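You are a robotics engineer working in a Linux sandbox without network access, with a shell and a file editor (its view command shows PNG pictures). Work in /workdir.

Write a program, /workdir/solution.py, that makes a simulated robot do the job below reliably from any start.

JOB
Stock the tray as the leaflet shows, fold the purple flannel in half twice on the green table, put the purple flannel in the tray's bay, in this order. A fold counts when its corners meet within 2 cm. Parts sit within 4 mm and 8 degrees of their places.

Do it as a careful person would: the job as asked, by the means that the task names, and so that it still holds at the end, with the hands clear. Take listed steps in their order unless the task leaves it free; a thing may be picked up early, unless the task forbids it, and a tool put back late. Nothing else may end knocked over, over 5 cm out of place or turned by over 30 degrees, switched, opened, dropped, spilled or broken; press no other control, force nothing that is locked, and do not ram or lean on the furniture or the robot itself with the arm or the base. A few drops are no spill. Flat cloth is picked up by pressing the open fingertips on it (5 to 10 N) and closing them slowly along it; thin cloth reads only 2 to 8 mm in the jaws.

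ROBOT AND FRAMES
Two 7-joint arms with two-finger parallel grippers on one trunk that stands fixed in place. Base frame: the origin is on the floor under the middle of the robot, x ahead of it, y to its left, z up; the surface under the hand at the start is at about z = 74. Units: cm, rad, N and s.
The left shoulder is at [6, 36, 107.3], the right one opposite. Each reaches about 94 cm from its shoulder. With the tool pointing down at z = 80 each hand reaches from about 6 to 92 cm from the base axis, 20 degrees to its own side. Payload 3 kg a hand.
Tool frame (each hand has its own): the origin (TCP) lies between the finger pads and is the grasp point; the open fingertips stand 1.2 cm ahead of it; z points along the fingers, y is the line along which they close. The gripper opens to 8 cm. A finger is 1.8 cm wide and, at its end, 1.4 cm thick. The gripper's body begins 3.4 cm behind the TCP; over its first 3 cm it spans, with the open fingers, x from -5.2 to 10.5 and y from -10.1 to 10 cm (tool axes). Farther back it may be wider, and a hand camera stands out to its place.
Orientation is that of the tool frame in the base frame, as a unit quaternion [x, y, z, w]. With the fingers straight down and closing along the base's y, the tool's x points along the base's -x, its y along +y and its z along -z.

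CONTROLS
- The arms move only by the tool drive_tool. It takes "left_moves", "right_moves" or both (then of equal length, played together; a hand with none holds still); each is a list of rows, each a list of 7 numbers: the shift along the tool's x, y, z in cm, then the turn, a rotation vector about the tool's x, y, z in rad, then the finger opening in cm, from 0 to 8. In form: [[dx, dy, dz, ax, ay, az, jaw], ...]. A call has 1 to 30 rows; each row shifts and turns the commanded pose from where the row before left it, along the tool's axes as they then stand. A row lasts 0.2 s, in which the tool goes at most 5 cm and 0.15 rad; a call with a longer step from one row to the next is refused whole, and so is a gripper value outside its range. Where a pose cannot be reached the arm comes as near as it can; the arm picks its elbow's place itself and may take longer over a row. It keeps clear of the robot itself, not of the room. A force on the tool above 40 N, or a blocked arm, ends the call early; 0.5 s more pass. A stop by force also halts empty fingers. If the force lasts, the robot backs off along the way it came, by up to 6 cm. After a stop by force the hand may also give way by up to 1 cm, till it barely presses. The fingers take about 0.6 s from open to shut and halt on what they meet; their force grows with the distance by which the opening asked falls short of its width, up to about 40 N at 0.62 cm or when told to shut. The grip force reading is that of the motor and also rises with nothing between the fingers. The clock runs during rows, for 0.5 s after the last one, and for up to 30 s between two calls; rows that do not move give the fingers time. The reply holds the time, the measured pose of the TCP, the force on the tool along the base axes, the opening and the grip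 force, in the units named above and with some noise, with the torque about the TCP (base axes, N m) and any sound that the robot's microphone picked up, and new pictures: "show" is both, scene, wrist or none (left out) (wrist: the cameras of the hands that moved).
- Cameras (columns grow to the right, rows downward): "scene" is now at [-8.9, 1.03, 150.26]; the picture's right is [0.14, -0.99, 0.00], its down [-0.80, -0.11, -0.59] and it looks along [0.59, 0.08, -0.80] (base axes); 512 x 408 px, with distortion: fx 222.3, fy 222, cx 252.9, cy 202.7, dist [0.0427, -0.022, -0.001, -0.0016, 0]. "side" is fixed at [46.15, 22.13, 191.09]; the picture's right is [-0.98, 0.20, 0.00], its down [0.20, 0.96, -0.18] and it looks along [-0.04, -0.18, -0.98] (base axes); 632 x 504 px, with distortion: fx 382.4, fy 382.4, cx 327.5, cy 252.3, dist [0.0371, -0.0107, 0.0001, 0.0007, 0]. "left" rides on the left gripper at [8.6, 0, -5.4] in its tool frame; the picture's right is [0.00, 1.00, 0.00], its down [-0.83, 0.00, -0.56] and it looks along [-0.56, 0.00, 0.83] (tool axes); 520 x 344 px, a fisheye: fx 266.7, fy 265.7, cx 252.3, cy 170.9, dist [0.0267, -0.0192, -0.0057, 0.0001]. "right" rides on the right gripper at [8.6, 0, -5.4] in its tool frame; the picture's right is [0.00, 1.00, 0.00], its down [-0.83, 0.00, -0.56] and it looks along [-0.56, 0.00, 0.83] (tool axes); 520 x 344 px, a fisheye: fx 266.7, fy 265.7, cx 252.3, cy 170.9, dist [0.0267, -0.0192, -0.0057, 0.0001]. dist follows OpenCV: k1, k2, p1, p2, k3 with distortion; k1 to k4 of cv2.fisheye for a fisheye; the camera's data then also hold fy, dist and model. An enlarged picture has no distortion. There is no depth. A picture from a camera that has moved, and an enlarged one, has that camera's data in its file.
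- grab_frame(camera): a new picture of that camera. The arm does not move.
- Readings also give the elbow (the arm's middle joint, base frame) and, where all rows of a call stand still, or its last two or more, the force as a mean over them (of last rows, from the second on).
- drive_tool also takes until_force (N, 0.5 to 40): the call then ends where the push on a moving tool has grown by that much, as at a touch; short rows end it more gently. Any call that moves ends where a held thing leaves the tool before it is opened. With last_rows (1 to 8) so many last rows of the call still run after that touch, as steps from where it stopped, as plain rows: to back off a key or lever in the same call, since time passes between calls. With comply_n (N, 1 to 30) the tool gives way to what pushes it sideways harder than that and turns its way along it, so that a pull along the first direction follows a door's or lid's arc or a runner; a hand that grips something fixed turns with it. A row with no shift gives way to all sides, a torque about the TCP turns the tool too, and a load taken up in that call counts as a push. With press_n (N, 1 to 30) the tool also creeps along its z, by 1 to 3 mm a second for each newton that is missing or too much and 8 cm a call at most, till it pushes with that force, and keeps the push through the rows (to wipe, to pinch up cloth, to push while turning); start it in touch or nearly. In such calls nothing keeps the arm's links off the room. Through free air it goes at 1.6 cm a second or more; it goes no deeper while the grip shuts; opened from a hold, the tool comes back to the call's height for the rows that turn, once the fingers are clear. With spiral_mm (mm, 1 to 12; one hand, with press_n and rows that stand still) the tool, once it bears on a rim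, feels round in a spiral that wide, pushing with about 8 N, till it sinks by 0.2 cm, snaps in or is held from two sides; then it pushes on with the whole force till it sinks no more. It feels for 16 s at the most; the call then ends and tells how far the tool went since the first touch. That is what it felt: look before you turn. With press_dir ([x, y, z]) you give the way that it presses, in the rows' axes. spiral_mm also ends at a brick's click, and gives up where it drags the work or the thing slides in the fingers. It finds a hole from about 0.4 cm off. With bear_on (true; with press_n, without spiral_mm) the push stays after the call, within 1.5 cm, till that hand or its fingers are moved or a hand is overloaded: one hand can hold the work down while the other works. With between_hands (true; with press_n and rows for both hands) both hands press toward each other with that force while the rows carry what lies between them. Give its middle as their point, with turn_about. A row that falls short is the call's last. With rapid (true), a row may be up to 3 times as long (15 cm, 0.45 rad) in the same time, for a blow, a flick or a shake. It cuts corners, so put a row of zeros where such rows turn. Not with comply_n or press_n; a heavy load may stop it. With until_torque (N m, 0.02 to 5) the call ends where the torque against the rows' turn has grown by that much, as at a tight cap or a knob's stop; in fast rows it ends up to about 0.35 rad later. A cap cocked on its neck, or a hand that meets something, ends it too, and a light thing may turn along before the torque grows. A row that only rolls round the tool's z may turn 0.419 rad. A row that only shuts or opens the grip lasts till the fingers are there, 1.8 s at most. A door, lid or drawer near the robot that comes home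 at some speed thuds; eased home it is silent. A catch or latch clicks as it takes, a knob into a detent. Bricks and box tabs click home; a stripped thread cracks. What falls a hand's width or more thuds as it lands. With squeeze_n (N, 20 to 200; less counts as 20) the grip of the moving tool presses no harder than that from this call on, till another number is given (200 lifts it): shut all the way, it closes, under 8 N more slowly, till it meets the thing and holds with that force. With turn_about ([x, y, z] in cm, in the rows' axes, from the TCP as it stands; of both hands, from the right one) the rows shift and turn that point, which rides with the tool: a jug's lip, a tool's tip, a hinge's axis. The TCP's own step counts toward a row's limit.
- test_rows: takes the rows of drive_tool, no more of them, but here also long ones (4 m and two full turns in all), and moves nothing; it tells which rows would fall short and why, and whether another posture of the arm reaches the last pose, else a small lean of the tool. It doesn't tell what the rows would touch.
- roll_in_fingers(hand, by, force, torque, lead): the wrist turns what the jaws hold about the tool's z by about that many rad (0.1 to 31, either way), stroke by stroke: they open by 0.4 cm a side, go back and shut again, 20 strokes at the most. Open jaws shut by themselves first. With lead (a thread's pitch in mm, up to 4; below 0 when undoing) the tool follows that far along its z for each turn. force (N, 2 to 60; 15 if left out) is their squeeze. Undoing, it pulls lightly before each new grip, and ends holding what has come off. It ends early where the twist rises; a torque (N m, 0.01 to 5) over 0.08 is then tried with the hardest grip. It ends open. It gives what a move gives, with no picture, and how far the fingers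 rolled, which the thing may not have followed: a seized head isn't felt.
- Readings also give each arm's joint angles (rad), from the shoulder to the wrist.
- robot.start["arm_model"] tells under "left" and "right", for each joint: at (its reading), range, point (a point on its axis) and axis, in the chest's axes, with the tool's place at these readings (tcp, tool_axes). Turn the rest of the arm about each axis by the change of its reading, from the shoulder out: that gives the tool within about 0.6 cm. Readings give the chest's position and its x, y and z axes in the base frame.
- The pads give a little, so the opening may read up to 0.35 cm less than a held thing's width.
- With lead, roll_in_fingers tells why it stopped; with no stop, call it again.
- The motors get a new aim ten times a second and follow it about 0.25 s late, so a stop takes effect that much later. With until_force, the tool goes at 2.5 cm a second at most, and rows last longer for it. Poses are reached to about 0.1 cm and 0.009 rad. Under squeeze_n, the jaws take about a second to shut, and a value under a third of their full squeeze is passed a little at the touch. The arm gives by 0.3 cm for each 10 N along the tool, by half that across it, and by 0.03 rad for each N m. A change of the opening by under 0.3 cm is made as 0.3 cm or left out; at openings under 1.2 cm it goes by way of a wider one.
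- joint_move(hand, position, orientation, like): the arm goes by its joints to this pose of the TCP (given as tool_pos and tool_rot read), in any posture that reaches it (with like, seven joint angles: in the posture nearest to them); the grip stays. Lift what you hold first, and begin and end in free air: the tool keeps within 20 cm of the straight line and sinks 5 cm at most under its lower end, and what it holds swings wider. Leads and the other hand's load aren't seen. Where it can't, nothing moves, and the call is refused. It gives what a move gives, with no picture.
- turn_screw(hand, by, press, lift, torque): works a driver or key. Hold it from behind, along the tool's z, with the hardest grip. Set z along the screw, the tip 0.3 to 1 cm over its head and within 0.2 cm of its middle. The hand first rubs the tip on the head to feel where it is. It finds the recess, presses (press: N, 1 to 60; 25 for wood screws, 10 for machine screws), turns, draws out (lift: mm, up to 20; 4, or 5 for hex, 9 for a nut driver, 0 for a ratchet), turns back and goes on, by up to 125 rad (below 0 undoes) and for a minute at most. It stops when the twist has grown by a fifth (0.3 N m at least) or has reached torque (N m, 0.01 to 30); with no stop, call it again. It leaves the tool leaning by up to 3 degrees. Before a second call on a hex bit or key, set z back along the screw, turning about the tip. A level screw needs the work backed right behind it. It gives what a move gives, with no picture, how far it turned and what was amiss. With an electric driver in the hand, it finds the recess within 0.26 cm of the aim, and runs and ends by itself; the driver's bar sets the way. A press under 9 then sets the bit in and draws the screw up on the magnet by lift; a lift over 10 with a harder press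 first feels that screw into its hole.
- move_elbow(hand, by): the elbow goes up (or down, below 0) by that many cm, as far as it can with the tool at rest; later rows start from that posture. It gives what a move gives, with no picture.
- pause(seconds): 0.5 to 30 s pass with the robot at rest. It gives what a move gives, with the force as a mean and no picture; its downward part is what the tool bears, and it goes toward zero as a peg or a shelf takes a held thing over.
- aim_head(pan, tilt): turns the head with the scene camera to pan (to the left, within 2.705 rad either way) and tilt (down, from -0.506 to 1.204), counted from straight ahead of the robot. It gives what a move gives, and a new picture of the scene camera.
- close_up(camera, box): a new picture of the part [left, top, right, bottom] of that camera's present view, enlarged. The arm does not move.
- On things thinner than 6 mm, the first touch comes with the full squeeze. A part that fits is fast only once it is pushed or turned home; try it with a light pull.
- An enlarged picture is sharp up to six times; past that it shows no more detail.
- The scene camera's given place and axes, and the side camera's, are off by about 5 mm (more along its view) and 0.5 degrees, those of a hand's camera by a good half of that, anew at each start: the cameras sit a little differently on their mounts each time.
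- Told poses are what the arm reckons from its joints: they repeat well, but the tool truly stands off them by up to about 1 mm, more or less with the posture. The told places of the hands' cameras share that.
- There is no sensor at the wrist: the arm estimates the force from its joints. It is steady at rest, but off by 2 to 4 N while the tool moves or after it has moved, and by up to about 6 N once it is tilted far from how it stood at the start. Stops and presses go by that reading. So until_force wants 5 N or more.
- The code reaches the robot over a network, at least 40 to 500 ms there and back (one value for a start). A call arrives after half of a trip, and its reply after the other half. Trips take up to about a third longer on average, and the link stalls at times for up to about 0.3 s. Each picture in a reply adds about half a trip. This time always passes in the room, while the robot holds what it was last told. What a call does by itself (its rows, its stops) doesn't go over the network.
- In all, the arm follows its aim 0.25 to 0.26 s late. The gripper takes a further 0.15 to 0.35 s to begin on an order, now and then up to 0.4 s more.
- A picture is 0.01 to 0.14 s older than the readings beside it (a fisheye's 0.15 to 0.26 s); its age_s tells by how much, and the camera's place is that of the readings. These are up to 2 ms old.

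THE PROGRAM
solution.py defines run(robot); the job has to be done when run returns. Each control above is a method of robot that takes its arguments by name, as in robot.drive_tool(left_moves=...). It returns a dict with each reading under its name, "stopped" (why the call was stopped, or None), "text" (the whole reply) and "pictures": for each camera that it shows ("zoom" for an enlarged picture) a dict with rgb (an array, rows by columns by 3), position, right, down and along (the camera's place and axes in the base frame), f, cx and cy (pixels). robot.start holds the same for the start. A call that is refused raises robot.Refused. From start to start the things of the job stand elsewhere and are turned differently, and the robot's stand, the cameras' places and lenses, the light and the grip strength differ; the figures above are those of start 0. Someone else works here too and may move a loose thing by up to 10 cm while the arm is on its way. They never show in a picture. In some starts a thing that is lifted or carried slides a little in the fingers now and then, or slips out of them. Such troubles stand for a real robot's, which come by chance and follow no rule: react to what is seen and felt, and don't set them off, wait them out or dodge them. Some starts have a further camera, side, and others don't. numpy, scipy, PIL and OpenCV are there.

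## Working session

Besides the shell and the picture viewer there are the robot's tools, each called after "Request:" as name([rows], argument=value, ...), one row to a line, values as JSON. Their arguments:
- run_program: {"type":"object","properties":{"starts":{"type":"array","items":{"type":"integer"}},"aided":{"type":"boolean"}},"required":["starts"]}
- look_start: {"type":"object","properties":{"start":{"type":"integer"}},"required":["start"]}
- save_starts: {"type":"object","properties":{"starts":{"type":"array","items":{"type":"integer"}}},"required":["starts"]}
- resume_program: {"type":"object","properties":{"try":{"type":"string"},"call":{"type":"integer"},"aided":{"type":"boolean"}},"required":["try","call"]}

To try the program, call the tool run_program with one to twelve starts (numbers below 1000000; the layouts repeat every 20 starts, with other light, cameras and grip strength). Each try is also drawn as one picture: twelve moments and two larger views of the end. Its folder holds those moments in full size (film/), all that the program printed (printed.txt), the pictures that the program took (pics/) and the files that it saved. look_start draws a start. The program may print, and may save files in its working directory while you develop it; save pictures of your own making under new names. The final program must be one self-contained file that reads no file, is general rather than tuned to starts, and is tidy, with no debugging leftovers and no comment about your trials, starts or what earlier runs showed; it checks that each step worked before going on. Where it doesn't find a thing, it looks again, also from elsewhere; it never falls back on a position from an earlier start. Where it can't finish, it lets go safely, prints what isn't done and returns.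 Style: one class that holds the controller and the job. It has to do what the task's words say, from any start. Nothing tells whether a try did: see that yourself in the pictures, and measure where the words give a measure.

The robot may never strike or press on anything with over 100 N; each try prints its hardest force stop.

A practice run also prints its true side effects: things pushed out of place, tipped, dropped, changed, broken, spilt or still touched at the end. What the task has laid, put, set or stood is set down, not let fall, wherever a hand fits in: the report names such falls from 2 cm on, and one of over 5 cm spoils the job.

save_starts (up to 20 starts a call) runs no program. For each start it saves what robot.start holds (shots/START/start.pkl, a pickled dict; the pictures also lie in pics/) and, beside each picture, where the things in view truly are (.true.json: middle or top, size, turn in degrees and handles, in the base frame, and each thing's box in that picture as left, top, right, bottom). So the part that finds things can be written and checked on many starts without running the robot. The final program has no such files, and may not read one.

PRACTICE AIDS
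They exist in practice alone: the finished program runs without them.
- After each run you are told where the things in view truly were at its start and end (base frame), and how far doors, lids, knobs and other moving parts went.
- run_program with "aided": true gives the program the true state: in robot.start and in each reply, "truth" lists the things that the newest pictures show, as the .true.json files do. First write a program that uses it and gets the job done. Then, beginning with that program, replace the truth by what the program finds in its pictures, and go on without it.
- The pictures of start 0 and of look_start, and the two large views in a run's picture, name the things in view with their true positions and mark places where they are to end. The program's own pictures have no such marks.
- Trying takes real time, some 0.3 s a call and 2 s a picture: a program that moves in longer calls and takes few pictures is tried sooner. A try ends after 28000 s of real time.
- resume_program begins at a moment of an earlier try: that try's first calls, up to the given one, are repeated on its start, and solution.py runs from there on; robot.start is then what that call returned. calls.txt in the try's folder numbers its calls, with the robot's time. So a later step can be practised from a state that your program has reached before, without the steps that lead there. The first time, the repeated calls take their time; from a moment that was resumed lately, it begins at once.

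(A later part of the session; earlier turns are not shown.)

Request:
run_program(starts=[154,155,156,157,158,159,160,161,162,163,164,165], aided=true)

```text
start 154: the program ran to its end; ended at 584 s after 266 calls; force stops 0; side effects: none; picture: runs/043_start154/film.png
truly, at the start (base frame, cm): little green bottle middle [43.3, 39.1, 78.0], turned -157.0 degrees; little pink bottle middle [56.3, -18.3, 78.0], turned 91.0 degrees; little black bottle middle [44.4, 33.2, 78.0], turned -180.0 degrees; little yellow bottle middle [38.3, 26.5, 78.0], turned -133.0 degrees; blue tumbler middle [41.5, 18.6, 78.0], turned -94.0 degrees; soap dish middle [42.3, 6.9, 75.0], turned -64.0 degrees; guest soap middle [47.2, -19.7, 75.2], turned -180.0 degrees; purple flannel middle [57.8, -38.4, 75.7], its own corners [[55.1, -33.5, 74.3], [47.2, -46.8, 74.4], [53.1, -46.6, 76.2], [71.3, -35.2, 74.3]], 37% lying open; green table top [73.4, -10.0, 74.0], turned -90.0 degrees; tray's bay top [60.4, 9.8, 74.6], turned -90.0 degrees; welcome tray middle [60.4, 17.0, 75.4], turned -90.0 degrees; leaflet middle [91.5, 10.2, 87.3], turned -97.0 degrees
truly, at the end (base frame, cm): little green bottle middle [68.4, 32.1, 78.6], turned -89.0 degrees; little pink bottle middle [63.1, 32.2, 78.6], turned -88.0 degrees; little black bottle middle [57.8, 32.3, 78.6], turned -89.0 degrees; little yellow bottle middle [52.4, 32.1, 78.6], turned -91.0 degrees; blue tumbler middle [65.6, 25.1, 78.6], turned -62.0 degrees; soap dish middle [55.5, 25.2, 75.6], turned -90.0 degrees; guest soap middle [55.4, 25.2, 76.3], turned -90.0 degrees; purple flannel middle [60.2, 7.8, 76.0], its own corners [[67.0, 0.4, 74.9], [66.6, 0.8, 77.9], [66.8, -0.1, 76.1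], [67.1, 2.2, 75.4]], 26% lying open; green table top [73.4, -10.0, 74.0], turned -90.0 degrees; tray's bay top [60.4, 9.8, 74.6], turned -90.0 degrees
The tray is stocked and holds the folded flannel.

start 155: the program ran to its end; ended at 733 s after 348 calls; force stops 0; side effects: none; picture: runs/043_start155/film.png
truly, at the start (base frame, cm): little green bottle middle [43.4, 38.5, 78.0], turned -68.0 degrees; little pink bottle middle [36.0, 20.3, 78.0], turned 125.0 degrees; little black bottle middle [35.2, -7.0, 78.0], turned 99.0 degrees; little yellow bottle middle [36.7, 42.7, 78.0], turned -166.0 degrees; blue tumbler middle [38.0, 7.5, 78.0], turned -135.0 degrees; soap dish middle [37.8, -34.0, 75.0], turned -170.0 degrees; guest soap middle [54.3, -12.7, 75.2], turned -31.0 degrees; purple flannel middle [50.9, -41.7, 75.7], its own corners [[48.4, -35.9, 74.3], [38.5, -48.8, 74.4], [45.2, -49.9, 74.9], [63.7, -41.3, 74.3]], 37% lying open; green table top [68.4, -15.0, 74.0], turned -90.0 degrees; tray's bay top [55.4, 4.9, 74.6], turned -90.0 degrees; welcome tray middle [55.4, 12.0, 75.4], turned -90.0 degrees; leaflet middle [86.4, 11.1, 87.3], turned -103.0 degrees
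truly, at the end (base frame, cm): little green bottle middle [63.6, 27.1, 78.6], turned -90.0 degrees; little pink bottle middle [58.1, 27.2, 78.6], turned -89.0 degrees; little black bottle middle [52.8, 27.2, 78.6], turned -90.0 degrees; little yellow bottle middle [47.4, 27.2, 78.6], turned -89.0 degrees; blue tumbler middle [60.6, 20.2, 78.6], turned -133.0 degrees; soap dish middle [50.5, 20.2, 75.6], turned -90.0 degrees; guest soap middle [50.5, 20.0, 76.3], turned 91.0 degrees; purple flannel middle [55.4, 3.8, 75.9], its own corners [[61.4, -2.8, 74.9], [61.5, -4.2, 76.2], [61.1, -5.1, 76.0], [61.0, -3.3, 75.2]], 27% lying open; green table top [68.4, -15.0, 74.0], turned -90.0 degrees; tray's bay top [55.4, 4.8, 74.6], turned -90.0 degrees
The tray is stocked and holds the folded flannel.

start 156: the program ran to its end; ended at 661 s after 324 calls; force stops 1, the hardest at 40 N; side effects: none; picture: runs/043_start156/film.png
truly, at the start (base frame, cm): little green bottle middle [30.0, 39.3, 78.0], turned -135.0 degrees; little pink bottle middle [31.2, -9.8, 78.0], turned 179.0 degrees; little black bottle middle [41.2, 50.3, 78.0], turned -158.0 degrees; little yellow bottle middle [35.4, 28.2, 78.0], turned 110.0 degrees; blue tumbler middle [27.1, 27.5, 78.0], turned -51.0 degrees; soap dish middle [41.8, 2.4, 75.0], turned 158.0 degrees; guest soap middle [31.5, 1.5, 75.2], turned 69.0 degrees; purple flannel middle [49.6, -22.9, 75.6], its own corners [[47.2, -18.3, 74.3], [39.2, -31.8, 74.4], [44.3, -29.8, 75.4], [62.2, -19.4, 74.3]], 36% lying open; green table top [63.4, 0.0, 74.0], turned -90.0 degrees; tray's bay top [50.4, 19.8, 74.6], turned -90.0 degrees; leaflet middle [79.8, 37.5, 87.3], turned -104.0 degrees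; welcome tray middle [50.4, 27.0, 75.4], turned -90.0 degrees
truly, at the end (base frame, cm): little green bottle middle [58.6, 42.1, 78.6], turned -91.0 degrees; little pink bottle middle [53.2, 42.2, 78.6], turned -89.0 degrees; little black bottle middle [47.8, 42.2, 78.6], turned -89.0 degrees; little yellow bottle middle [42.4, 42.3, 78.6], turned -89.0 degrees; blue tumbler middle [55.5, 35.3, 78.6], turned -24.0 degrees; soap dish middle [45.5, 35.2, 75.6], turned 90.0 degrees; guest soap middle [45.5, 35.1, 76.3], turned 89.0 degrees; purple flannel middle [50.5, 18.8, 75.9], its own corners [[57.8, 11.3, 76.0], [57.5, 11.6, 76.6], [57.1, 13.1, 74.9], [57.5, 12.2, 75.3]], 26% lying open; green table top [63.4, 0.0, 74.0], turned -90.0 degrees; tray's bay top [50.4, 19.8, 74.6], turned -90.0 degrees
The tray is stocked and holds the folded flannel.

start 157: the program ran to its end; ended at 641 s after 280 calls; force stops 0; side effects: none; picture: runs/043_start157/film.png
truly, at the start (base frame, cm): little green bottle middle [51.0, 51.1, 78.0], turned 87.0 degrees; little pink bottle middle [61.5, -8.4, 78.0], turned -116.0 degrees; little black bottle middle [44.9, 22.3, 78.0], turned 69.0 degrees; little yellow bottle middle [42.5, 50.9, 78.0], turned 15.0 degrees; blue tumbler middle [48.5, -20.8, 78.0], turned 77.0 degrees; soap dish middle [42.4, 10.2, 75.0], turned -164.0 degrees; guest soap middle [38.8, 0.3, 75.2], turned 16.0 degrees; purple flannel middle [52.8, -32.1, 75.7], its own corners [[47.9, -29.3, 74.3], [48.2, -45.4, 74.4], [54.5, -42.1, 74.8], [62.6, -22.4, 74.3]], 38% lying open; green table top [73.4, -5.0, 74.0], turned -90.0 degrees; tray's bay top [60.4, 14.8, 74.6], turned -90.0 degrees; welcome tray middle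 [60.4, 22.0, 75.4], turned -90.0 degrees
truly, at the end (base frame, cm): little green bottle middle [68.5, 37.2, 78.6], turned -90.0 degrees; little pink bottle middle [63.2, 37.1, 78.6], turned -92.0 degrees; little black bottle middle [57.8, 37.2, 78.6], turned -89.0 degrees; little yellow bottle middle [52.3, 37.3, 78.6], turned -88.0 degrees; blue tumbler middle [65.6, 30.1, 78.6], turned 138.0 degrees; soap dish middle [55.6, 30.2, 75.6], turned -90.0 degrees; guest soap middle [55.5, 30.0, 76.3], turned 92.0 degrees; purple flannel middle [60.3, 14.6, 75.9], its own corners [[68.2, 7.1, 76.2], [67.4, 6.8, 75.7], [66.9, 9.3, 74.9], [67.8, 12.3, 74.9]], 27% lying open; green table top [73.4, -5.0, 74.0], turned -90.0 degrees; tray's bay top [60.4, 14.8, 74.6], turned -90.0 degrees
The tray is stocked and holds the folded flannel.

start 158: the program ran to its end; ended at 891 s after 444 calls; force stops 0; side effects: none; picture: runs/043_start158/film.png
truly, at the start (base frame, cm): little green bottle middle [40.8, 52.5, 78.0], turned 133.0 degrees; little pink bottle middle [50.4, 0.5, 78.0], turned -60.0 degrees; little black bottle middle [35.7, 40.7, 78.0], turned -48.0 degrees; little yellow bottle middle [32.1, 34.9, 78.0], turned -175.0 degrees; blue tumbler middle [38.8, 26.2, 78.0], turned -99.0 degrees; soap dish middle [33.9, 11.9, 75.0], turned -89.0 degrees; guest soap middle [37.1, -10.5, 75.2], turned 75.0 degrees; purple flannel middle [54.7, -32.0, 75.5], its own corners [[49.8, -28.6, 74.3], [50.5, -45.6, 74.4], [54.8, -41.8, 74.8], [65.3, -23.3, 74.3]], 39% lying open; green table top [68.4, 0.0, 74.0], turned -90.0 degrees; tray's bay top [55.4, 19.8, 74.6], turned -90.0 degrees; welcome tray middle [55.4, 27.0, 75.4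], turned -90.0 degrees; leaflet middle [80.7, 25.6, 87.3], turned -95.0 degrees
truly, at the end (base frame, cm): little green bottle middle [63.5, 44.7, 78.6], turned -92.0 degrees; little pink bottle middle [58.1, 44.9, 78.6], turned -95.0 degrees; little black bottle middle [52.7, 45.2, 78.6], turned -92.0 degrees; little yellow bottle middle [47.3, 45.4, 78.6], turned -93.0 degrees; blue tumbler middle [60.2, 37.8, 78.6], turned -71.0 degrees; soap dish middle [50.0, 38.4, 75.6], turned -92.0 degrees; guest soap middle [50.0, 38.2, 76.3], turned 87.0 degrees; purple flannel middle [43.6, 0.6, 75.2], its own corners [[36.4, 7.0, 74.3], [36.6, 7.3, 76.1], [36.6, 7.7, 75.5], [36.7, 7.5, 74.6]], 27% lying open; green table top [68.4, 0.0, 74.0], turned -90.0 degrees; tray's bay top [54.3, 22.8, 74.6], turned -93.0 degrees
Stopped: late
Not in its place: the folded flannel

start 159: the program ran to its end; ended at 765 s after 325 calls; force stops 0; side effects: none; picture: runs/043_start159/film.png
truly, at the start (base frame, cm): little green bottle middle [46.3, 31.5, 78.0], turned 82.0 degrees; little pink bottle middle [56.0, 45.9, 78.0], turned 150.0 degrees; little black bottle middle [43.0, 45.0, 78.0], turned 141.0 degrees; little yellow bottle middle [40.8, 22.1, 78.0], turned 45.0 degrees; blue tumbler middle [40.8, 13.8, 78.0], turned 114.0 degrees; soap dish middle [46.3, -11.8, 75.0], turned 123.0 degrees; guest soap middle [57.0, -3.7, 75.2], turned -114.0 degrees; purple flannel middle [58.2, -38.4, 75.6], its own corners [[54.1, -34.9, 74.3], [51.7, -50.6, 74.4], [56.5, -48.5, 74.9], [70.0, -31.2, 74.3]], 38% lying open; green table top [73.4, -5.0, 74.0], turned -90.0 degrees; tray's bay top [60.4, 14.8, 74.6], turned -90.0 degrees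; welcome tray middle [60.4, 22.0, 75.4], turned -90.0 degrees; leaflet middle [96.7, 19.7, 87.3], turned -101.0 degrees
truly, at the end (base frame, cm): little green bottle middle [68.6, 37.2, 78.6], turned -91.0 degrees; little pink bottle middle [63.1, 37.2, 78.6], turned -87.0 degrees; little black bottle middle [57.8, 37.2, 78.6], turned -88.0 degrees; little yellow bottle middle [52.3, 37.3, 78.6], turned -91.0 degrees; blue tumbler middle [65.6, 30.2, 78.6], turned -124.0 degrees; soap dish middle [55.5, 30.1, 75.6], turned 90.0 degrees; guest soap middle [55.4, 30.3, 76.3], turned -88.0 degrees; purple flannel middle [60.6, 13.3, 75.9], its own corners [[66.9, 5.9, 75.1], [66.6, 5.9, 77.8], [66.8, 5.2, 76.5], [67.3, 6.6, 75.3]], 26% lying open; green table top [73.4, -5.0, 74.0], turned -90.0 degrees; tray's bay top [60.4, 14.8, 74.6], turned -90.0 degrees
The tray is stocked and holds the folded flannel.

start 160: the program ran to its end; ended at 669 s after 316 calls; force stops 0; side effects: none; picture: runs/043_start160/film.png
truly, at the start (base frame, cm): little green bottle middle [38.7, 25.8, 78.0], turned 131.0 degrees; little pink bottle middle [53.0, -13.8, 78.0], turned 29.0 degrees; little black bottle middle [50.1, 39.7, 78.0], turned -39.0 degrees; little yellow bottle middle [46.9, -9.6, 78.0], turned 63.0 degrees; blue tumbler middle [36.1, 17.1, 78.0], turned -81.0 degrees; soap dish middle [35.9, 4.8, 75.0], turned 129.0 degrees; guest soap middle [40.2, -19.9, 75.2], turned 29.0 degrees; purple flannel middle [51.2, -33.7, 75.5], its own corners [[45.9, -31.4, 74.3], [48.0, -47.5, 74.4], [53.7, -43.0, 75.0], [59.5, -22.6, 74.3]], 39% lying open; green table top [68.4, -10.0, 74.0], turned -90.0 degrees; tray's bay top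 [55.4, 9.8, 74.6], turned -90.0 degrees; leaflet middle [77.8, 30.3, 87.3], turned -90.0 degrees; welcome tray middle [55.4, 17.0, 75.4], turned -90.0 degrees
truly, at the end (base frame, cm): little green bottle middle [63.6, 32.1, 78.6], turned -90.0 degrees; little pink bottle middle [58.0, 32.2, 78.6], turned -87.0 degrees; little black bottle middle [52.8, 32.2, 78.6], turned -90.0 degrees; little yellow bottle middle [47.4, 32.2, 78.6], turned -90.0 degrees; blue tumbler middle [60.6, 25.2, 78.6], turned -108.0 degrees; soap dish middle [50.5, 25.2, 75.6], turned 90.0 degrees; guest soap middle [50.5, 25.2, 76.3], turned 91.0 degrees; purple flannel middle [55.6, 8.3, 76.0], its own corners [[63.2, 1.4, 76.2], [62.3, 1.5, 77.7], [62.8, 1.9, 75.1], [62.7, 2.5, 75.5]], 24% lying open; green table top [68.4, -10.0, 74.0], turned -90.0 degrees; tray's bay top [55.4, 9.8, 74.6], turned -90.0 degrees
The tray is stocked and holds the folded flannel.

start 161: the program ran to its end; ended at 887 s after 426 calls; force stops 1, the hardest at 40 N; side effects: none; picture: runs/043_start161/film.png
truly, at the start (base frame, cm): little green bottle middle [46.1, 49.2, 78.0], turned -56.0 degrees; little pink bottle middle [51.2, 25.7, 78.0], turned 8.0 degrees; little black bottle middle [49.3, 41.3, 78.0], turned 30.0 degrees; little yellow bottle middle [53.4, 50.7, 78.0], turned 14.0 degrees; blue tumbler middle [64.8, 0.9, 78.0], turned -139.0 degrees; soap dish middle [50.6, 15.1, 75.0], turned -174.0 degrees; guest soap middle [58.8, -10.0, 75.2], turned 40.0 degrees; purple flannel middle [73.5, -24.1, 75.7], its own corners [[69.6, -19.5, 74.3], [63.4, -34.2, 74.4], [72.5, -31.4, 75.1], [85.6, -18.3, 74.3]], 38% lying open; green table top [83.4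, 0.0, 74.0], turned -90.0 degrees; tray's bay top [70.4, 19.9, 74.6], turned -90.0 degrees; welcome tray middle [70.4, 27.0, 75.4], turned -90.0 degrees; leaflet middle [99.2, 19.4, 87.3], turned -86.0 degrees
truly, at the end (base frame, cm): little green bottle middle [78.5, 42.3, 78.6], turned -89.0 degrees; little pink bottle middle [73.2, 42.1, 78.6], turned -92.0 degrees; little black bottle middle [67.7, 42.1, 78.6], turned -91.0 degrees; little yellow bottle middle [62.4, 42.1, 78.6], turned -92.0 degrees; blue tumbler middle [75.7, 35.2, 78.6], turned -111.0 degrees; soap dish middle [65.5, 35.2, 75.6], turned 90.0 degrees; guest soap middle [65.5, 35.2, 76.3], turned 91.0 degrees; purple flannel middle [70.5, 17.7, 76.0], its own corners [[78.1, 10.4, 76.0], [77.0, 11.4, 77.7], [77.7, 11.5, 74.9], [78.2, 12.1, 75.0]], 26% lying open; green table top [83.4, 0.0, 74.0], turned -90.0 degrees; tray's bay top [70.4, 19.8, 74.6], turned -90.0 degrees
Stopped: late
The tray is stocked and holds the folded flannel.

start 162: the program ran to its end; ended at 648 s after 273 calls; force stops 0; side effects: none; picture: runs/043_start162/film.png
truly, at the start (base frame, cm): little green bottle middle [58.2, 55.4, 78.0], turned -56.0 degrees; little pink bottle middle [39.1, 16.6, 78.0], turned -89.0 degrees; little black bottle middle [43.3, 51.1, 78.0], turned 84.0 degrees; little yellow bottle middle [43.6, 24.1, 78.0], turned 106.0 degrees; blue tumbler middle [39.4, 37.2, 78.0], turned -2.0 degrees; soap dish middle [40.3, 6.8, 75.0], turned 65.0 degrees; guest soap middle [47.7, -7.1, 75.2], turned -67.0 degrees; purple flannel middle [63.6, -27.2, 75.5], its own corners [[61.7, -21.7, 74.3], [51.4, -34.0, 74.4], [57.7, -36.2, 74.3], [76.8, -26.6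, 74.3]], 39% lying open; green table top [73.4, 0.0, 74.0], turned -90.0 degrees; tray's bay top [60.4, 19.8, 74.6], turned -90.0 degrees; welcome tray middle [60.4, 27.0, 75.4], turned -90.0 degrees; leaflet middle [88.6, 35.3, 87.3], turned -90.0 degrees
truly, at the end (base frame, cm): little green bottle middle [68.6, 42.3, 78.6], turned -88.0 degrees; little pink bottle middle [63.2, 42.1, 78.6], turned -92.0 degrees; little black bottle middle [57.8, 42.3, 78.6], turned -89.0 degrees; little yellow bottle middle [52.4, 42.3, 78.6], turned -89.0 degrees; blue tumbler middle [65.6, 35.1, 78.6], turned 31.0 degrees; soap dish middle [55.5, 35.2, 75.6], turned 90.0 degrees; guest soap middle [55.5, 35.1, 76.3], turned 90.0 degrees; purple flannel middle [60.6, 17.7, 76.0], its own corners [[68.2, 11.6, 75.0], [68.0, 11.3, 76.3], [68.1, 10.9, 75.6], [68.1, 12.5, 75.5]], 25% lying open; green table top [73.4, 0.0, 74.0], turned -90.0 degrees; tray's bay top [60.4, 19.8, 74.6], turned -90.0 degrees
The tray is stocked and holds the folded flannel.

start 163: the program ran to its end; ended at 595 s after 310 calls; force stops 0; side effects: none; picture: runs/043_start163/film.png
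truly, at the start (base frame, cm): little green bottle middle [50.6, 54.3, 78.0], turned 170.0 degrees; little pink bottle middle [38.9, 34.5, 78.0], turned 73.0 degrees; little black bottle middle [32.6, 32.2, 78.0], turned -124.0 degrees; little yellow bottle middle [34.8, 43.4, 78.0], turned -115.0 degrees; blue tumbler middle [38.2, 22.4, 78.0], turned -110.0 degrees; soap dish middle [37.1, 14.3, 75.0], turned -78.0 degrees; guest soap middle [46.4, 0.0, 75.2], turned 138.0 degrees; purple flannel middle [56.1, -26.9, 76.0], its own corners [[52.6, -22.4, 74.3], [49.3, -35.6, 75.9], [54.9, -35.1, 77.4], [68.5, -22.1, 74.3]], 34% lying open; green table top [68.4, 5.0, 74.0], turned -90.0 degrees; tray's bay top [55.4, 24.8, 74.6], turned -90.0 degrees; welcome tray middle [55.4, 32.0, 75.4], turned -90.0 degrees; leaflet middle [87.0, 37.6, 87.3], turned -86.0 degrees
truly, at the end (base frame, cm): little green bottle middle [63.6, 47.2, 78.6], turned -89.0 degrees; little pink bottle middle [58.2, 47.2, 78.6], turned -86.0 degrees; little black bottle middle [52.7, 47.2, 78.6], turned -89.0 degrees; little yellow bottle middle [47.4, 47.3, 78.6], turned -88.0 degrees; blue tumbler middle [60.5, 40.2, 78.6], turned -78.0 degrees; soap dish middle [50.4, 40.3, 75.6], turned -90.0 degrees; guest soap middle [50.5, 40.2, 76.3], turned -89.0 degrees; purple flannel middle [55.0, 24.1, 76.0], its own corners [[62.5, 18.4, 74.9], [62.4, 17.1, 75.8], [62.9, 18.5, 76.9], [60.9, 16.8, 75.4]], 26% lying open; green table top [68.4, 5.0, 74.0], turned -90.0 degrees; tray's bay top [55.4, 24.8, 74.6], turned -90.0 degrees
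The tray is stocked and holds the folded flannel.

start 164: the program ran to its end; ended at 500 s after 246 calls; force stops 0; side effects: none; picture: runs/043_start164/film.png
truly, at the start (base frame, cm): little green bottle middle [39.4, 11.0, 78.0], turned 143.0 degrees; little pink bottle middle [38.3, 37.4, 78.0], turned -60.0 degrees; little black bottle middle [40.8, 17.6, 78.0], turned 5.0 degrees; little yellow bottle middle [38.1, 50.6, 78.0], turned -32.0 degrees; blue tumbler middle [49.1, -3.2, 78.0], turned 36.0 degrees; soap dish middle [35.1, 25.9, 75.0], turned 10.0 degrees; guest soap middle [41.1, 1.7, 75.2], turned -179.0 degrees; purple flannel middle [51.1, -22.9, 75.6], its own corners [[46.7, -19.5, 74.3], [44.3, -35.5, 74.4], [50.0, -32.8, 74.9], [62.5, -14.4, 74.3]], 38% lying open; green table top [68.4, 5.0, 74.0], turned -90.0 degrees; tray's bay top [55.4, 24.8, 74.6], turned -90.0 degrees; welcome tray middle [55.4, 32.0, 75.4], turned -90.0 degrees; leaflet middle [88.8, 22.7, 87.3], turned -73.0 degrees
truly, at the end (base frame, cm): little green bottle middle [63.4, 47.1, 78.6], turned -88.0 degrees; little pink bottle middle [58.2, 47.1, 78.6], turned -91.0 degrees; little black bottle middle [52.7, 47.1, 78.6], turned -90.0 degrees; little yellow bottle middle [47.3, 47.1, 78.6], turned -91.0 degrees; blue tumbler middle [60.7, 40.2, 78.6], turned 94.0 degrees; soap dish middle [50.5, 40.2, 75.6], turned -90.0 degrees; guest soap middle [50.3, 40.2, 76.3], turned -89.0 degrees; purple flannel middle [55.2, 23.8, 75.8], its own corners [[62.8, 18.4, 74.9], [61.9, 14.9, 74.9], [62.2, 16.3, 76.3], [62.0, 19.7, 74.9]], 30% lying open; green table top [68.4, 5.0, 74.0], turned -90.0 degrees; tray's bay top [55.4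, 24.8, 74.6], turned -90.0 degrees
The tray is stocked and holds the folded flannel.

start 165: the program ran to its end; ended at 780 s after 390 calls; force stops 0; side effects: none; picture: runs/043_start165/film.png
truly, at the start (base frame, cm): little green bottle middle [40.3, 41.5, 78.0], turned 28.0 degrees; little pink bottle middle [32.2, 32.5, 78.0], turned -89.0 degrees; little black bottle middle [35.1, 41.7, 78.0], turned -120.0 degrees; little yellow bottle middle [30.7, 25.0, 78.0], turned 122.0 degrees; blue tumbler middle [36.3, 16.6, 78.0], turned -85.0 degrees; soap dish middle [38.8, 29.1, 75.0], turned -165.0 degrees; guest soap middle [36.8, 3.5, 75.2], turned 164.0 degrees; purple flannel middle [47.6, -34.4, 75.7], its own corners [[44.0, -30.0, 74.3], [37.0, -44.0, 74.4], [46.4, -41.7, 75.0], [59.8, -29.4, 74.3]], 39% lying open; green table top [68.4, -5.0, 74.0], turned -90.0 degrees; tray's bay top [55.4, 14.9, 74.6], turned -90.0 degrees; welcome tray middle [55.4, 22.0, 75.4], turned -90.0 degrees; leaflet middle [87.7, 11.8, 87.3], turned -106.0 degrees
truly, at the end (base frame, cm): little green bottle middle [63.4, 37.3, 78.6], turned -94.0 degrees; little pink bottle middle [58.2, 37.2, 78.6], turned -91.0 degrees; little black bottle middle [52.6, 37.3, 78.6], turned -87.0 degrees; little yellow bottle middle [47.2, 37.1, 78.6], turned -89.0 degrees; blue tumbler middle [60.6, 30.1, 78.6], turned -54.0 degrees; soap dish middle [50.5, 30.2, 75.6], turned 90.0 degrees; guest soap middle [50.4, 30.0, 76.3], turned -86.0 degrees; purple flannel middle [55.3, 12.8, 76.0], its own corners [[62.4, 6.3, 77.0], [62.2, 5.4, 76.7], [62.3, 6.8, 75.6], [62.6, 6.3, 75.2]], 26% lying open; green table top [68.4, -5.0, 74.0], turned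 -90.0 degrees; tray's bay top [55.4, 14.8, 74.6], turned -90.0 degrees
The tray is stocked and holds the folded flannel.
```

```bash
cd /workdir; for k in $(seq 154 165); do echo "== $k"; grep -E "^  see.*GAP|@mid|est |STROKE|^    press \[|@shut|@down" runs/043_start$k/log.txt | sed -E 's/  see.*GAP/see GAP/' | tr -s ' ' | sed -E 's/array//g' | tr '\n' ';' | sed 's/; @mid/\n @mid/g; s/; @shut/\n @shut/g'; echo; done
```

```text
== 154
see GAP 0.91;see GAP 1.12;see GAP 1.40
 @shut G1.40 [5.9,-44.4,0.3] [[0.0,0.0,0.6],[-0.0,-0.7,1.7],[-0.1,0.7,3.0]]; @down G3.41 [6.5,-16.5,0.9] [[0.1,2.1,0.6],[0.2,1.7,1.6],[0.3,3.4,2.9]];see GAP 3.41
 @mid G3.41 [6.5,-16.5,0.9] [[0.1,2.1,0.6],[0.2,1.7,1.6],[0.3,3.4,2.9]]; est (([ 7.03, -13.61]), ([-0.67, -2.98])); STROKE [-0.6, -4.1]; press [-0.6, -0.7, 3.6]
 @mid G2.32 [6.5,-16.6,0.9] [[0.1,1.8,0.5],[-0.2,-0.5,1.2],[-0.4,0.4,3.0]]; est (([ 6.38, -16.77]), ([-0.03, -0.6 ]));
== 155
see GAP 0.82;see GAP 1.42;see GAP 1.46
 @shut G1.43 [5.4,-44.1,0.3] [[0.1,-0.3,0.5],[-0.4,-1.2,1.5],[-0.7,0.2,1.8]]; @down G1.65 [5.8,-14.9,0.9] [[-0.7,0.0,0.6],[-0.4,-0.9,1.5],[0.0,0.7,1.8]];see GAP 1.63
 @mid G1.63 [5.8,-14.9,0.9] [[-0.7,0.0,0.6],[-0.3,-0.9,1.5],[0.0,0.7,1.8]]; est (([ 5.76, -14.47]), ([ 0.34, -1.71])); STROKE [0.2, -2.6]; press [-0.2, -1.0, 1.1]
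 @mid G2.32 [5.8,-14.9,0.9] [[-0.4,-0.5,0.3],[-0.3,-2.3,1.1],[0.1,-1.4,1.3]]; est (([ 5.86, -16.59]), ([-0.08, -0.9 ]));
== 156
see GAP 1.57;see GAP 1.43;see GAP 1.30
 @shut G1.21 [6.1,-41.9,0.3] [[0.3,-0.7,0.4],[0.1,-0.1,1.9],[0.5,-1.1,1.4]]; @down G1.41 [6.6,-13.9,0.9] [[0.5,-0.1,0.5],[0.6,0.6,1.8],[0.8,-0.8,1.3]];see GAP 1.32
 @mid G1.32 [6.6,-13.9,0.9] [[0.5,-0.1,0.5],[0.6,0.5,1.8],[0.8,-0.8,1.3]]; est (([ 7.13, -13.64]), ([ 0.09, -1.35])); STROKE [0.1, -2.2]; press [-1.3, 0.9, 1.4]
 @mid G1.93 [6.6,-13.9,0.9] [[0.4,-0.9,0.4],[0.4,-1.5,1.7],[0.7,-1.8,1.1]]; est (([ 7.03, -15.74]), ([ 0.01, -0.2 ]));
== 157
see GAP 1.53;see GAP 1.43;see GAP 1.14
 @shut G1.26 [6.4,-43.4,0.3] [[-1.2,-0.4,0.5],[-0.4,-1.2,1.9],[-0.1,-0.5,2.2]]; @down G4.82 [7.3,-9.8,0.9] [[-0.9,-2.5,0.0],[-0.4,-4.8,0.9],[0.2,-3.7,1.2]];see GAP 4.72
 @mid G4.72 [7.3,-9.8,0.9] [[-0.9,-2.5,0.0],[-0.4,-4.7,0.8],[0.2,-3.7,1.2]]; est (([ 7.35, -13.55]), ([ 0.09, -0.9 ])); STROKE [0.2, -1.7]; press [-0.5, -0.6, 3.4]
 @mid G5.51 [7.3,-9.8,0.9] [[-0.9,-3.0,0.0],[-0.4,-5.5,0.8],[0.4,-5.2,1.3]]; est (([ 7.39, -15.02]), ([ 0.01, -0.15]));
== 158
see GAP 1.30;
== 159
see GAP 0.63;see GAP 1.26;see GAP 1.40
 @shut G1.40 [6.2,-44.4,0.3] [[0.1,-0.1,0.5],[-0.2,-0.7,1.6],[-0.3,0.7,2.9]]; @down G2.70 [6.3,-16.1,1.3] [[0.4,1.8,0.1],[0.0,0.9,1.2],[0.0,2.7,2.5]];see GAP 2.70
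 @mid G2.70 [6.3,-16.1,1.3] [[0.4,1.8,0.1],[0.1,0.9,1.2],[0.0,2.7,2.5]]; est (([ 6.5 , -13.83]), ([-0.21, -2.34])); STROKE [-0.3, -3.3]; press [-0.7, 0.7, 1.8]
 @mid G1.49 [6.3,-16.2,1.1] [[0.4,0.7,0.2],[-0.1,-0.7,1.4],[-0.3,0.0,2.7]]; est (([ 6.19, -16.62]), ([-0.06, -0.6 ]));
== 160
see GAP 1.36;see GAP 1.36;see GAP 0.99
 @shut G1.06 [5.9,-44.3,0.3] [[0.8,0.7,0.1],[0.6,-0.2,1.4],[0.1,0.2,2.6]]; @down G1.93 [6.9,-13.6,1.5] [[0.3,-1.5,-0.2],[0.6,-0.0,0.8],[-0.4,0.3,2.1]];see GAP 1.80
 @mid G1.80 [6.9,-13.6,1.5] [[0.3,-1.5,-0.2],[0.7,-0.0,0.8],[-0.3,0.2,2.0]]; est (([ 6.83, -13.61]), ([ 0.26, -1.79])); STROKE [0.3, -2.7]; press [0.9, -1.5, 0.8]
 @mid G1.21 [7.2,-14.6,1.5] [[0.1,-0.6,-0.4],[0.5,-1.1,0.7],[-0.4,-1.0,2.2]]; est (([ 7.04, -16.01]), ([ 0. , -0.1]));
== 161
see GAP 1.35;see GAP 1.49;see GAP 1.57
 @shut G1.70 [7.8,-41.2,0.3] [[0.2,-0.5,0.5],[-0.1,-1.3,1.3],[-1.5,-0.5,2.7]]; @down G2.66 [7.2,-15.6,0.9] [[0.3,1.6,0.5],[0.2,1.1,1.4],[-0.9,2.5,2.7]];see GAP 2.66
 @mid G2.66 [7.2,-15.7,0.9] [[0.3,1.7,0.5],[0.2,1.2,1.4],[-0.9,2.5,2.7]]; est (([ 6.44, -13.05]), ([ 0.62, -2.5 ])); STROKE [0.6, -3.5]; press [0.7, 0.0, 1.6]
 @mid G1.60 [7.2,-15.7,0.9] [[0.5,0.5,0.1],[0.4,-1.1,1.1],[-0.5,-0.5,2.9]]; est (([ 6.93, -16.43]), ([ 0.03, -0.5 ])); STROKE [-0.0, 0.9]; press [0.3, -0.1, 2.7]
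 @mid G1.70 [7.2,-15.7,0.9] [[0.5,0.6,0.1],[0.4,-1.1,1.1],[-0.7,-0.1,2.8]]; est (([ 6.71, -15.81]), ([ 0.07, -1.2 ]));
== 162
see GAP 1.50;see GAP 0.90;see GAP 0.71
 @shut G0.57 [6.7,-43.7,0.3] [[-0.4,-0.4,0.4],[-0.0,-0.5,0.9],[-0.2,-0.1,1.6]]; @down G2.12 [7.7,-15.4,1.1] [[-0.3,1.9,0.3],[0.0,1.8,0.9],[-0.3,2.1,1.5]];see GAP 2.12
 @mid G2.12 [7.7,-15.4,1.1] [[-0.3,1.8,0.3],[0.0,1.8,0.9],[-0.3,2.1,1.5]]; est (([ 7.53, -13.46]), ([ 0.05, -2.01])); STROKE [0.1, -3.0]; press [1.7, -0.5, 2.3]
 @mid G1.60 [7.7,-15.5,1.0] [[-0.1,0.9,0.5],[-0.1,-0.7,0.6],[-0.2,-0.3,1.3]]; est (([ 7.47, -16.28]), ([ 0.01, -0.2 ]));
== 163
see GAP 1.00;see GAP 1.64;see GAP 1.61
 @shut G1.50 [5.1,-43.6,0.3] [[1.0,-0.3,0.2],[1.1,-1.0,0.9],[1.2,0.5,1.9]]; @down G4.17 [5.4,-15.2,1.6] [[1.5,2.4,-0.7],[1.6,1.7,0.3],[2.1,3.6,1.1]];see GAP 4.17
 @mid G4.17 [5.4,-15.2,1.6] [[1.5,2.3,-0.7],[1.6,1.6,0.3],[2.1,3.6,1.0]]; est (([ 7.19, -11.88]), ([ 0.46, -1.7 ])); STROKE [0.5, -2.6]; press [0.0, -0.6, 1.6]
 @mid G2.62 [5.4,-15.3,1.4] [[1.6,1.6,-0.5],[1.5,0.3,0.4],[2.0,1.7,1.5]]; est (([ 7.24, -13.86]), ([ 0.1, -1.3]));
== 164
see GAP 0.86;see GAP 1.90;see GAP 1.79
 @shut G1.79 [6.1,-43.3,0.3] [[0.8,0.1,0.3],[-0.0,-1.5,0.2],[-0.1,0.0,1.9]]; @down G3.42 [6.6,-12.3,0.9] [[0.9,0.4,0.3],[-0.0,-2.9,0.0],[0.4,-0.9,1.8]];see GAP 3.32
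 @mid G3.32 [6.6,-12.3,0.9] [[0.9,0.4,0.3],[-0.0,-2.8,0.0],[0.4,-0.8,1.8]]; est (([ 6.87, -13.02]), ([ 0.01, -1.86])); STROKE [0.0, -2.8]; press [0.2, -0.8, 1.1]
 @mid G4.80 [6.6,-12.4,0.9] [[0.8,-1.3,0.0],[-0.1,-4.8,0.0],[0.2,-3.4,1.4]]; est (([ 6.54, -15.67]), ([ 0.11, -0.89]));
== 165
see GAP 1.33;see GAP 0.95;see GAP 0.72
 @shut G0.72 [7.1,-44.2,0.6] [[-0.5,-0.5,0.4],[-0.4,-0.6,1.7],[-0.5,-0.1,2.0]]; @down G2.43 [6.9,-15.7,1.4] [[-0.2,1.5,0.2],[0.0,1.5,1.5],[0.4,2.4,1.6]];see GAP 2.33
 @mid G2.33 [6.9,-15.7,1.4] [[-0.2,1.5,0.2],[0.0,1.5,1.5],[0.4,2.3,1.6]]; est (([ 7.3 , -13.44]), ([-0.23, -2.38])); STROKE [-0.1, -3.4]; press [0.2, -0.6, 3.6]
 @mid G1.40 [7.0,-15.8,1.2] [[-0.3,0.5,0.4],[-0.4,-0.9,1.5],[0.1,-0.5,2.0]]; est (([ 7.04, -16.86]), ([ 0.01, -0.15])); STROKE [-0.1, 1.1]; press [0.1, 1.0, 3.6]
 @mid G1.40 [7.0,-15.8,1.2] [[-0.3,0.5,0.4],[-0.4,-0.9,1.5],[-0.2,0.0,1.8]]; est (([ 6.81, -15.9 ]), ([ 0.06, -1.1 ]));
```

```bash
cd /workdir; ls -lt m_*.py; for f in m_car.py m_cre.py m_lay.py; do echo "#### $f"; cat $f; done
```

```text
-rw-r--r-- 1 agent agent 2376 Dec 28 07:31 m_sq.py
-rw-r--r-- 1 agent agent 8469 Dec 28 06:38 m_var.py
-rw-r--r-- 1 agent agent 3986 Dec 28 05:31 m_wal.py
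-rw-r--r-- 1 agent agent 4032 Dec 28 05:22 m_str.py
-rw-r--r-- 1 agent agent 3486 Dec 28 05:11 m_cre.py
-rw-r--r-- 1 agent agent 3462 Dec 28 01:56 m_car.py
-rw-r--r-- 1 agent agent 1204 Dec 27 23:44 m_top.py
-rw-r--r-- 1 agent agent 1055 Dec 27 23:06 m_lay.py
-rw-r--r-- 1 agent agent 4655 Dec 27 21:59 m_exp.py
-rw-r--r-- 1 agent agent 2295 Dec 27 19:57 m_cloth.py
#### m_car.py

    def truth(self, tag):
        X = self.tool('left')
        view = self.look_closer('scene', self.look('scene') if self.scene is None else self.scene, at(TRUTH['purple flannel']['centre'], TABLE + 4) + grid((-12, 12), (-12, 12), (-4, 4)).reshape(-1, 3))
        dump(self, view, 'side', None, tag=tag)
        view = self.look('left'); dump(self, view, 'hand', None, tag=tag)
        C = np.array(TRUTH['purple flannel']['own_corners'])
        if self.o is None: self.o = np.argsort(C[:, 2])
        C = C[self.o]
        log('  %-6s G%.2f' % (tag, norm(C[:, None, :2] - C[None, :, :2], axis=-1).max()), C[0] - (0, 0, TABLE), *(C[1:] - C[0]).round(1), 'gap', self.gap('left'), 'z%.2f' % (X[2, 3] - TABLE), self.reading['left_ft_force'][2])


    def carry_packet(self, mode, bay, bite=5.5, roll=12, lean=8, still=0.7, zend=3.0, rise=1.2):
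        outline = self.see_flannel('left'); box = flannel_box(outline, 0); along, across = box.axes
        corner = box.middle - box.size[0] / 2 * along + box.size[1] / 2 * across
        log('CARRY', mode, bay, box.size, 'fill %.2f' % box.fill, bite, roll, lean, still, zend); self.truth('before')
        PINCHES[4] = (bite, bite + 0.8, roll, TABLE + 1.37 + np.sin(np.radians(roll)) * (bite + 0.8) / 2)
        offset, inward, far = {'diag': ((0, 0), (1, -1), (15.5, -15.5)), 'near': ((0, -3.5), (1, 0), (15.5, -13)), 'side': ((3.5, 0), (0, -1), (13, -15.5))}[mode]
        offset, inward = np.array(offset) @ box.axes, unit(inward) @ box.axes
        yaw = wrap(heading(inward) + 90, -50, 180)
        view, outline = self.hover_over('left', corner + offset, inward, yaw, 4)
        corner = fit_corner(outline, corner, (along, -across), (12, 12))
        if not self.pinch({'left': SimpleNamespace(tip=corner + offset, inward=inward, view=view, yaw=yaw)}, 4): return
        self.truth('shut')
        start, packet = self.tool('left'), standing(corner, heading(along))
        goal = self.tray @ standing(np.add(BAY, (-8.2, 8.2)), 0, FLOOR) if bay else standing(self.home, 0)
        held, yaw = apply(inv(packet), start[:3, 3])[:2], yaw_and_lean(inv(packet) @ start)[0]; way = inv(packet)[:2, :2] @ inward
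        def over(frame, part, z, lean):
            return within_reach('left', apply(frame, at(held + part * (far - held), z)), heading(frame[:, 0]) + yaw, -lean * frame[:2, :2] @ way)
        k = 1.08 if mode == 'diag' else 1
        self.move('left', [raised(start, 2), over(packet, 0.35, 7.8, 0), over(packet, 0.8, 19 * k, 0), over(goal, 0.9, 19 * k, 0)], step=2, rest=4); self.truth('hang')
        self.move('left', [over(goal, *stage) for stage in ((0.9, 14.5 * k, 0), (0.6, 10.3 * k, 0), (0.25, 6, lean * 0.7), (0, zend, lean))], step=1.5, rest=2); self.truth('down')
        self.release({'left': goal[:2, :2] @ way}, bite + 1, still=still, rise=rise + 0.6 * bay); self.truth('after')
        self.flannel = apply(goal, (8, -8, 0))[:2]

    def do(self):
        restore(self); self.folds = 2; self.o = None; self.home = np.array([max(self.front + 6, 40), self.tray_side() - 6])
        self.look('right'); self.flannel = np.array(TRUTH['purple flannel']['centre'][:2]); self.park('right')
        if self.run == 77:
            for bay in (False, False, True): self.carry_packet('diag', bay, bite=6.8, zend=3.2)
        else:
            for bay in (False, False, True): self.carry_packet('side', bay, zend=3.2)
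        self.see_flannel('left')


def run(robot):
    WelcomeTrayJob(robot).do()
#### m_cre.py

    def truth(self, tag, hand):
        X = self.tool(hand)
        view = self.look(hand); dump(self, view, 'hand', None, tag=tag)
        if tag not in ('before', 'after'):
            view = self.look_closer('scene', self.view_of('scene', self.scene.picture), at(TRUTH['purple flannel']['centre'], TABLE + 4) + grid((-12, 12), (-12, 12), (-4, 4)).reshape(-1, 3))
            dump(self, view, 'side', None, tag=tag)
        C = np.array(TRUTH['purple flannel']['own_corners'])
        if self.o is None: self.o = np.argsort(C[:, 2])
        C = C[self.o]; R = standing((0, 0), self.fold_yaw)[:3, :3]
        log('  %-6s G%.2f' % (tag, norm(C[:, None, :2] - C[None, :, :2], axis=-1).max()), C[0] - (0, 0, TABLE), *((C[1:] - C[0]) @ R).round(1), 'gap', self.gap(hand), 'z%.2f' % (X[2, 3] - TABLE), self.reading[hand + '_ft_force'][2])

    def crease_carry(self, crease, bay, path, bite=5.5, roll=12, off=0, hand='left'):
        outline = self.see_flannel(hand); box = flannel_box(outline, self.fold_yaw); along, across = box.axes; self.fold_yaw = heading(along)
        log('CARRY', crease, bay, box.size, 'fill %.2f' % box.fill, bite, roll, off, path); self.truth('before', hand)
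        PINCHES[4] = (bite, bite + 0.8, roll, TABLE + 1.37 + np.sin(np.radians(roll)) * (bite + 0.8) / 2)
        way = np.array([0, 1.0]) if crease == 2 else np.array([-1.0, 0]); side = np.array([-1.0, 0]) if crease == 2 else np.array([0, 1.0])
        inward = way @ box.axes; tip = box.middle + (-way * box.size / 2 + off * side) @ box.axes
        yaw = wrap(heading(inward) + 90, -50, 180)
        view, outline = self.hover_over(hand, tip, inward, yaw, 4)
        if not self.pinch({hand: SimpleNamespace(tip=tip, inward=inward, view=view, yaw=yaw)}, 4): return
        self.truth('shut', hand)
        start, packet = self.tool(hand), standing(box.middle, heading(along))
        goal = self.tray @ standing(BAY, 0, FLOOR) if bay else standing(self.home, 0)
        held, yaw = apply(inv(packet), start[:3, 3])[:2], yaw_and_lean(inv(packet) @ start)[0]
        def over(frame, ahead, z, lean):
            return within_reach(hand, apply(frame, at(held + ahead * way, z)), heading(frame[:, 0]) + yaw, lean * frame[:2, :2] @ way)
        self.move(hand, [raised(start, 2), over(packet, 2, 8, 6), over(packet, 8, 15, 0), over(packet, 10, 21, 0)], step=2, rest=2); self.truth('hang', hand)
        self.fold_yaw = heading(goal[:, 0])
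        self.move(hand, [over(goal, path[0][0], 21, path[0][2])], step=2, rest=4)
        self.move(hand, [over(goal, *stage) for stage in path[:-2]], step=1.5, rest=2); self.truth('drag', hand)
        self.move(hand, [over(goal, *stage) for stage in path[-2:]], step=1.5, rest=2); self.truth('down', hand)
        self.release({hand: goal[:2, :2] @ way}, bite + 1, still=0.7, rise=1.2); self.truth('after', hand)
        self.flannel = goal[:2, 3]

    def do(self):
        restore(self); self.folds = 2; self.o = None; self.scene = self.look('scene')
        self.look('right'); self.flannel = np.array(TRUTH['purple flannel']['centre'][:2]); self.park('right'); self.home = np.array([46, self.tray_side() - 13])
        path = [(13, 17.5, 0), (10, 15, 0), (4, 11.5, 0), (0.5, 7.5, 0), (0, 5.5, 0), (0.3, 4, 0)]
        self.crease_carry(2, True, path)
        self.crease_carry(1, False, path)
        self.crease_carry(1, True, path)
        self.crease_carry(2, False, path)
        self.see_flannel('left')


def run(robot):
    WelcomeTrayJob(robot).do()
#### m_lay.py

    def truth(self, tag):
        self.look('scene'); C = np.array(TRUTH['purple flannel']['own_corners']) - (0, 0, TABLE)
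        log(tag, *C[np.argsort(C[:, 2])[:2]].round(1), 'c', TRUTH['purple flannel']['centre'])

    def do(self):
        restore(self)
        near, y = max(self.front + 5, 37), self.tray_side() - 5 - SIDE / 2; log('near', near)
        P = lambda *L: [(np.array([near + x, y, TABLE + z]), 0, SPAN, 0) for x, z in L]
        self.truth('hang')
        for name, path in (('old', ((-1.5, 28.5), (0.5, 26.7), (2.5, 25), (13.5, 15), (24.5, 5))),
                           ('new', ((-5, 28.5), (-3, 27), (1.5, 26), (4, 24), (13.5, 15), (24.5, 5)))):
            for k, p in enumerate(path):
                self.carry_edge(P(p), step=1.8, rest=1); self.truth('%s %s' % (name, p))
                if k == 0: self.look('side') if 'side' in self.robot.start['pictures'] else None
            self.carry_edge(P((13.5, 16), (4, 26), (0, 32), (-5, 32)), step=2, rest=8); self.truth('hang')


def run(robot):
    WelcomeTrayJob(robot).do()
```

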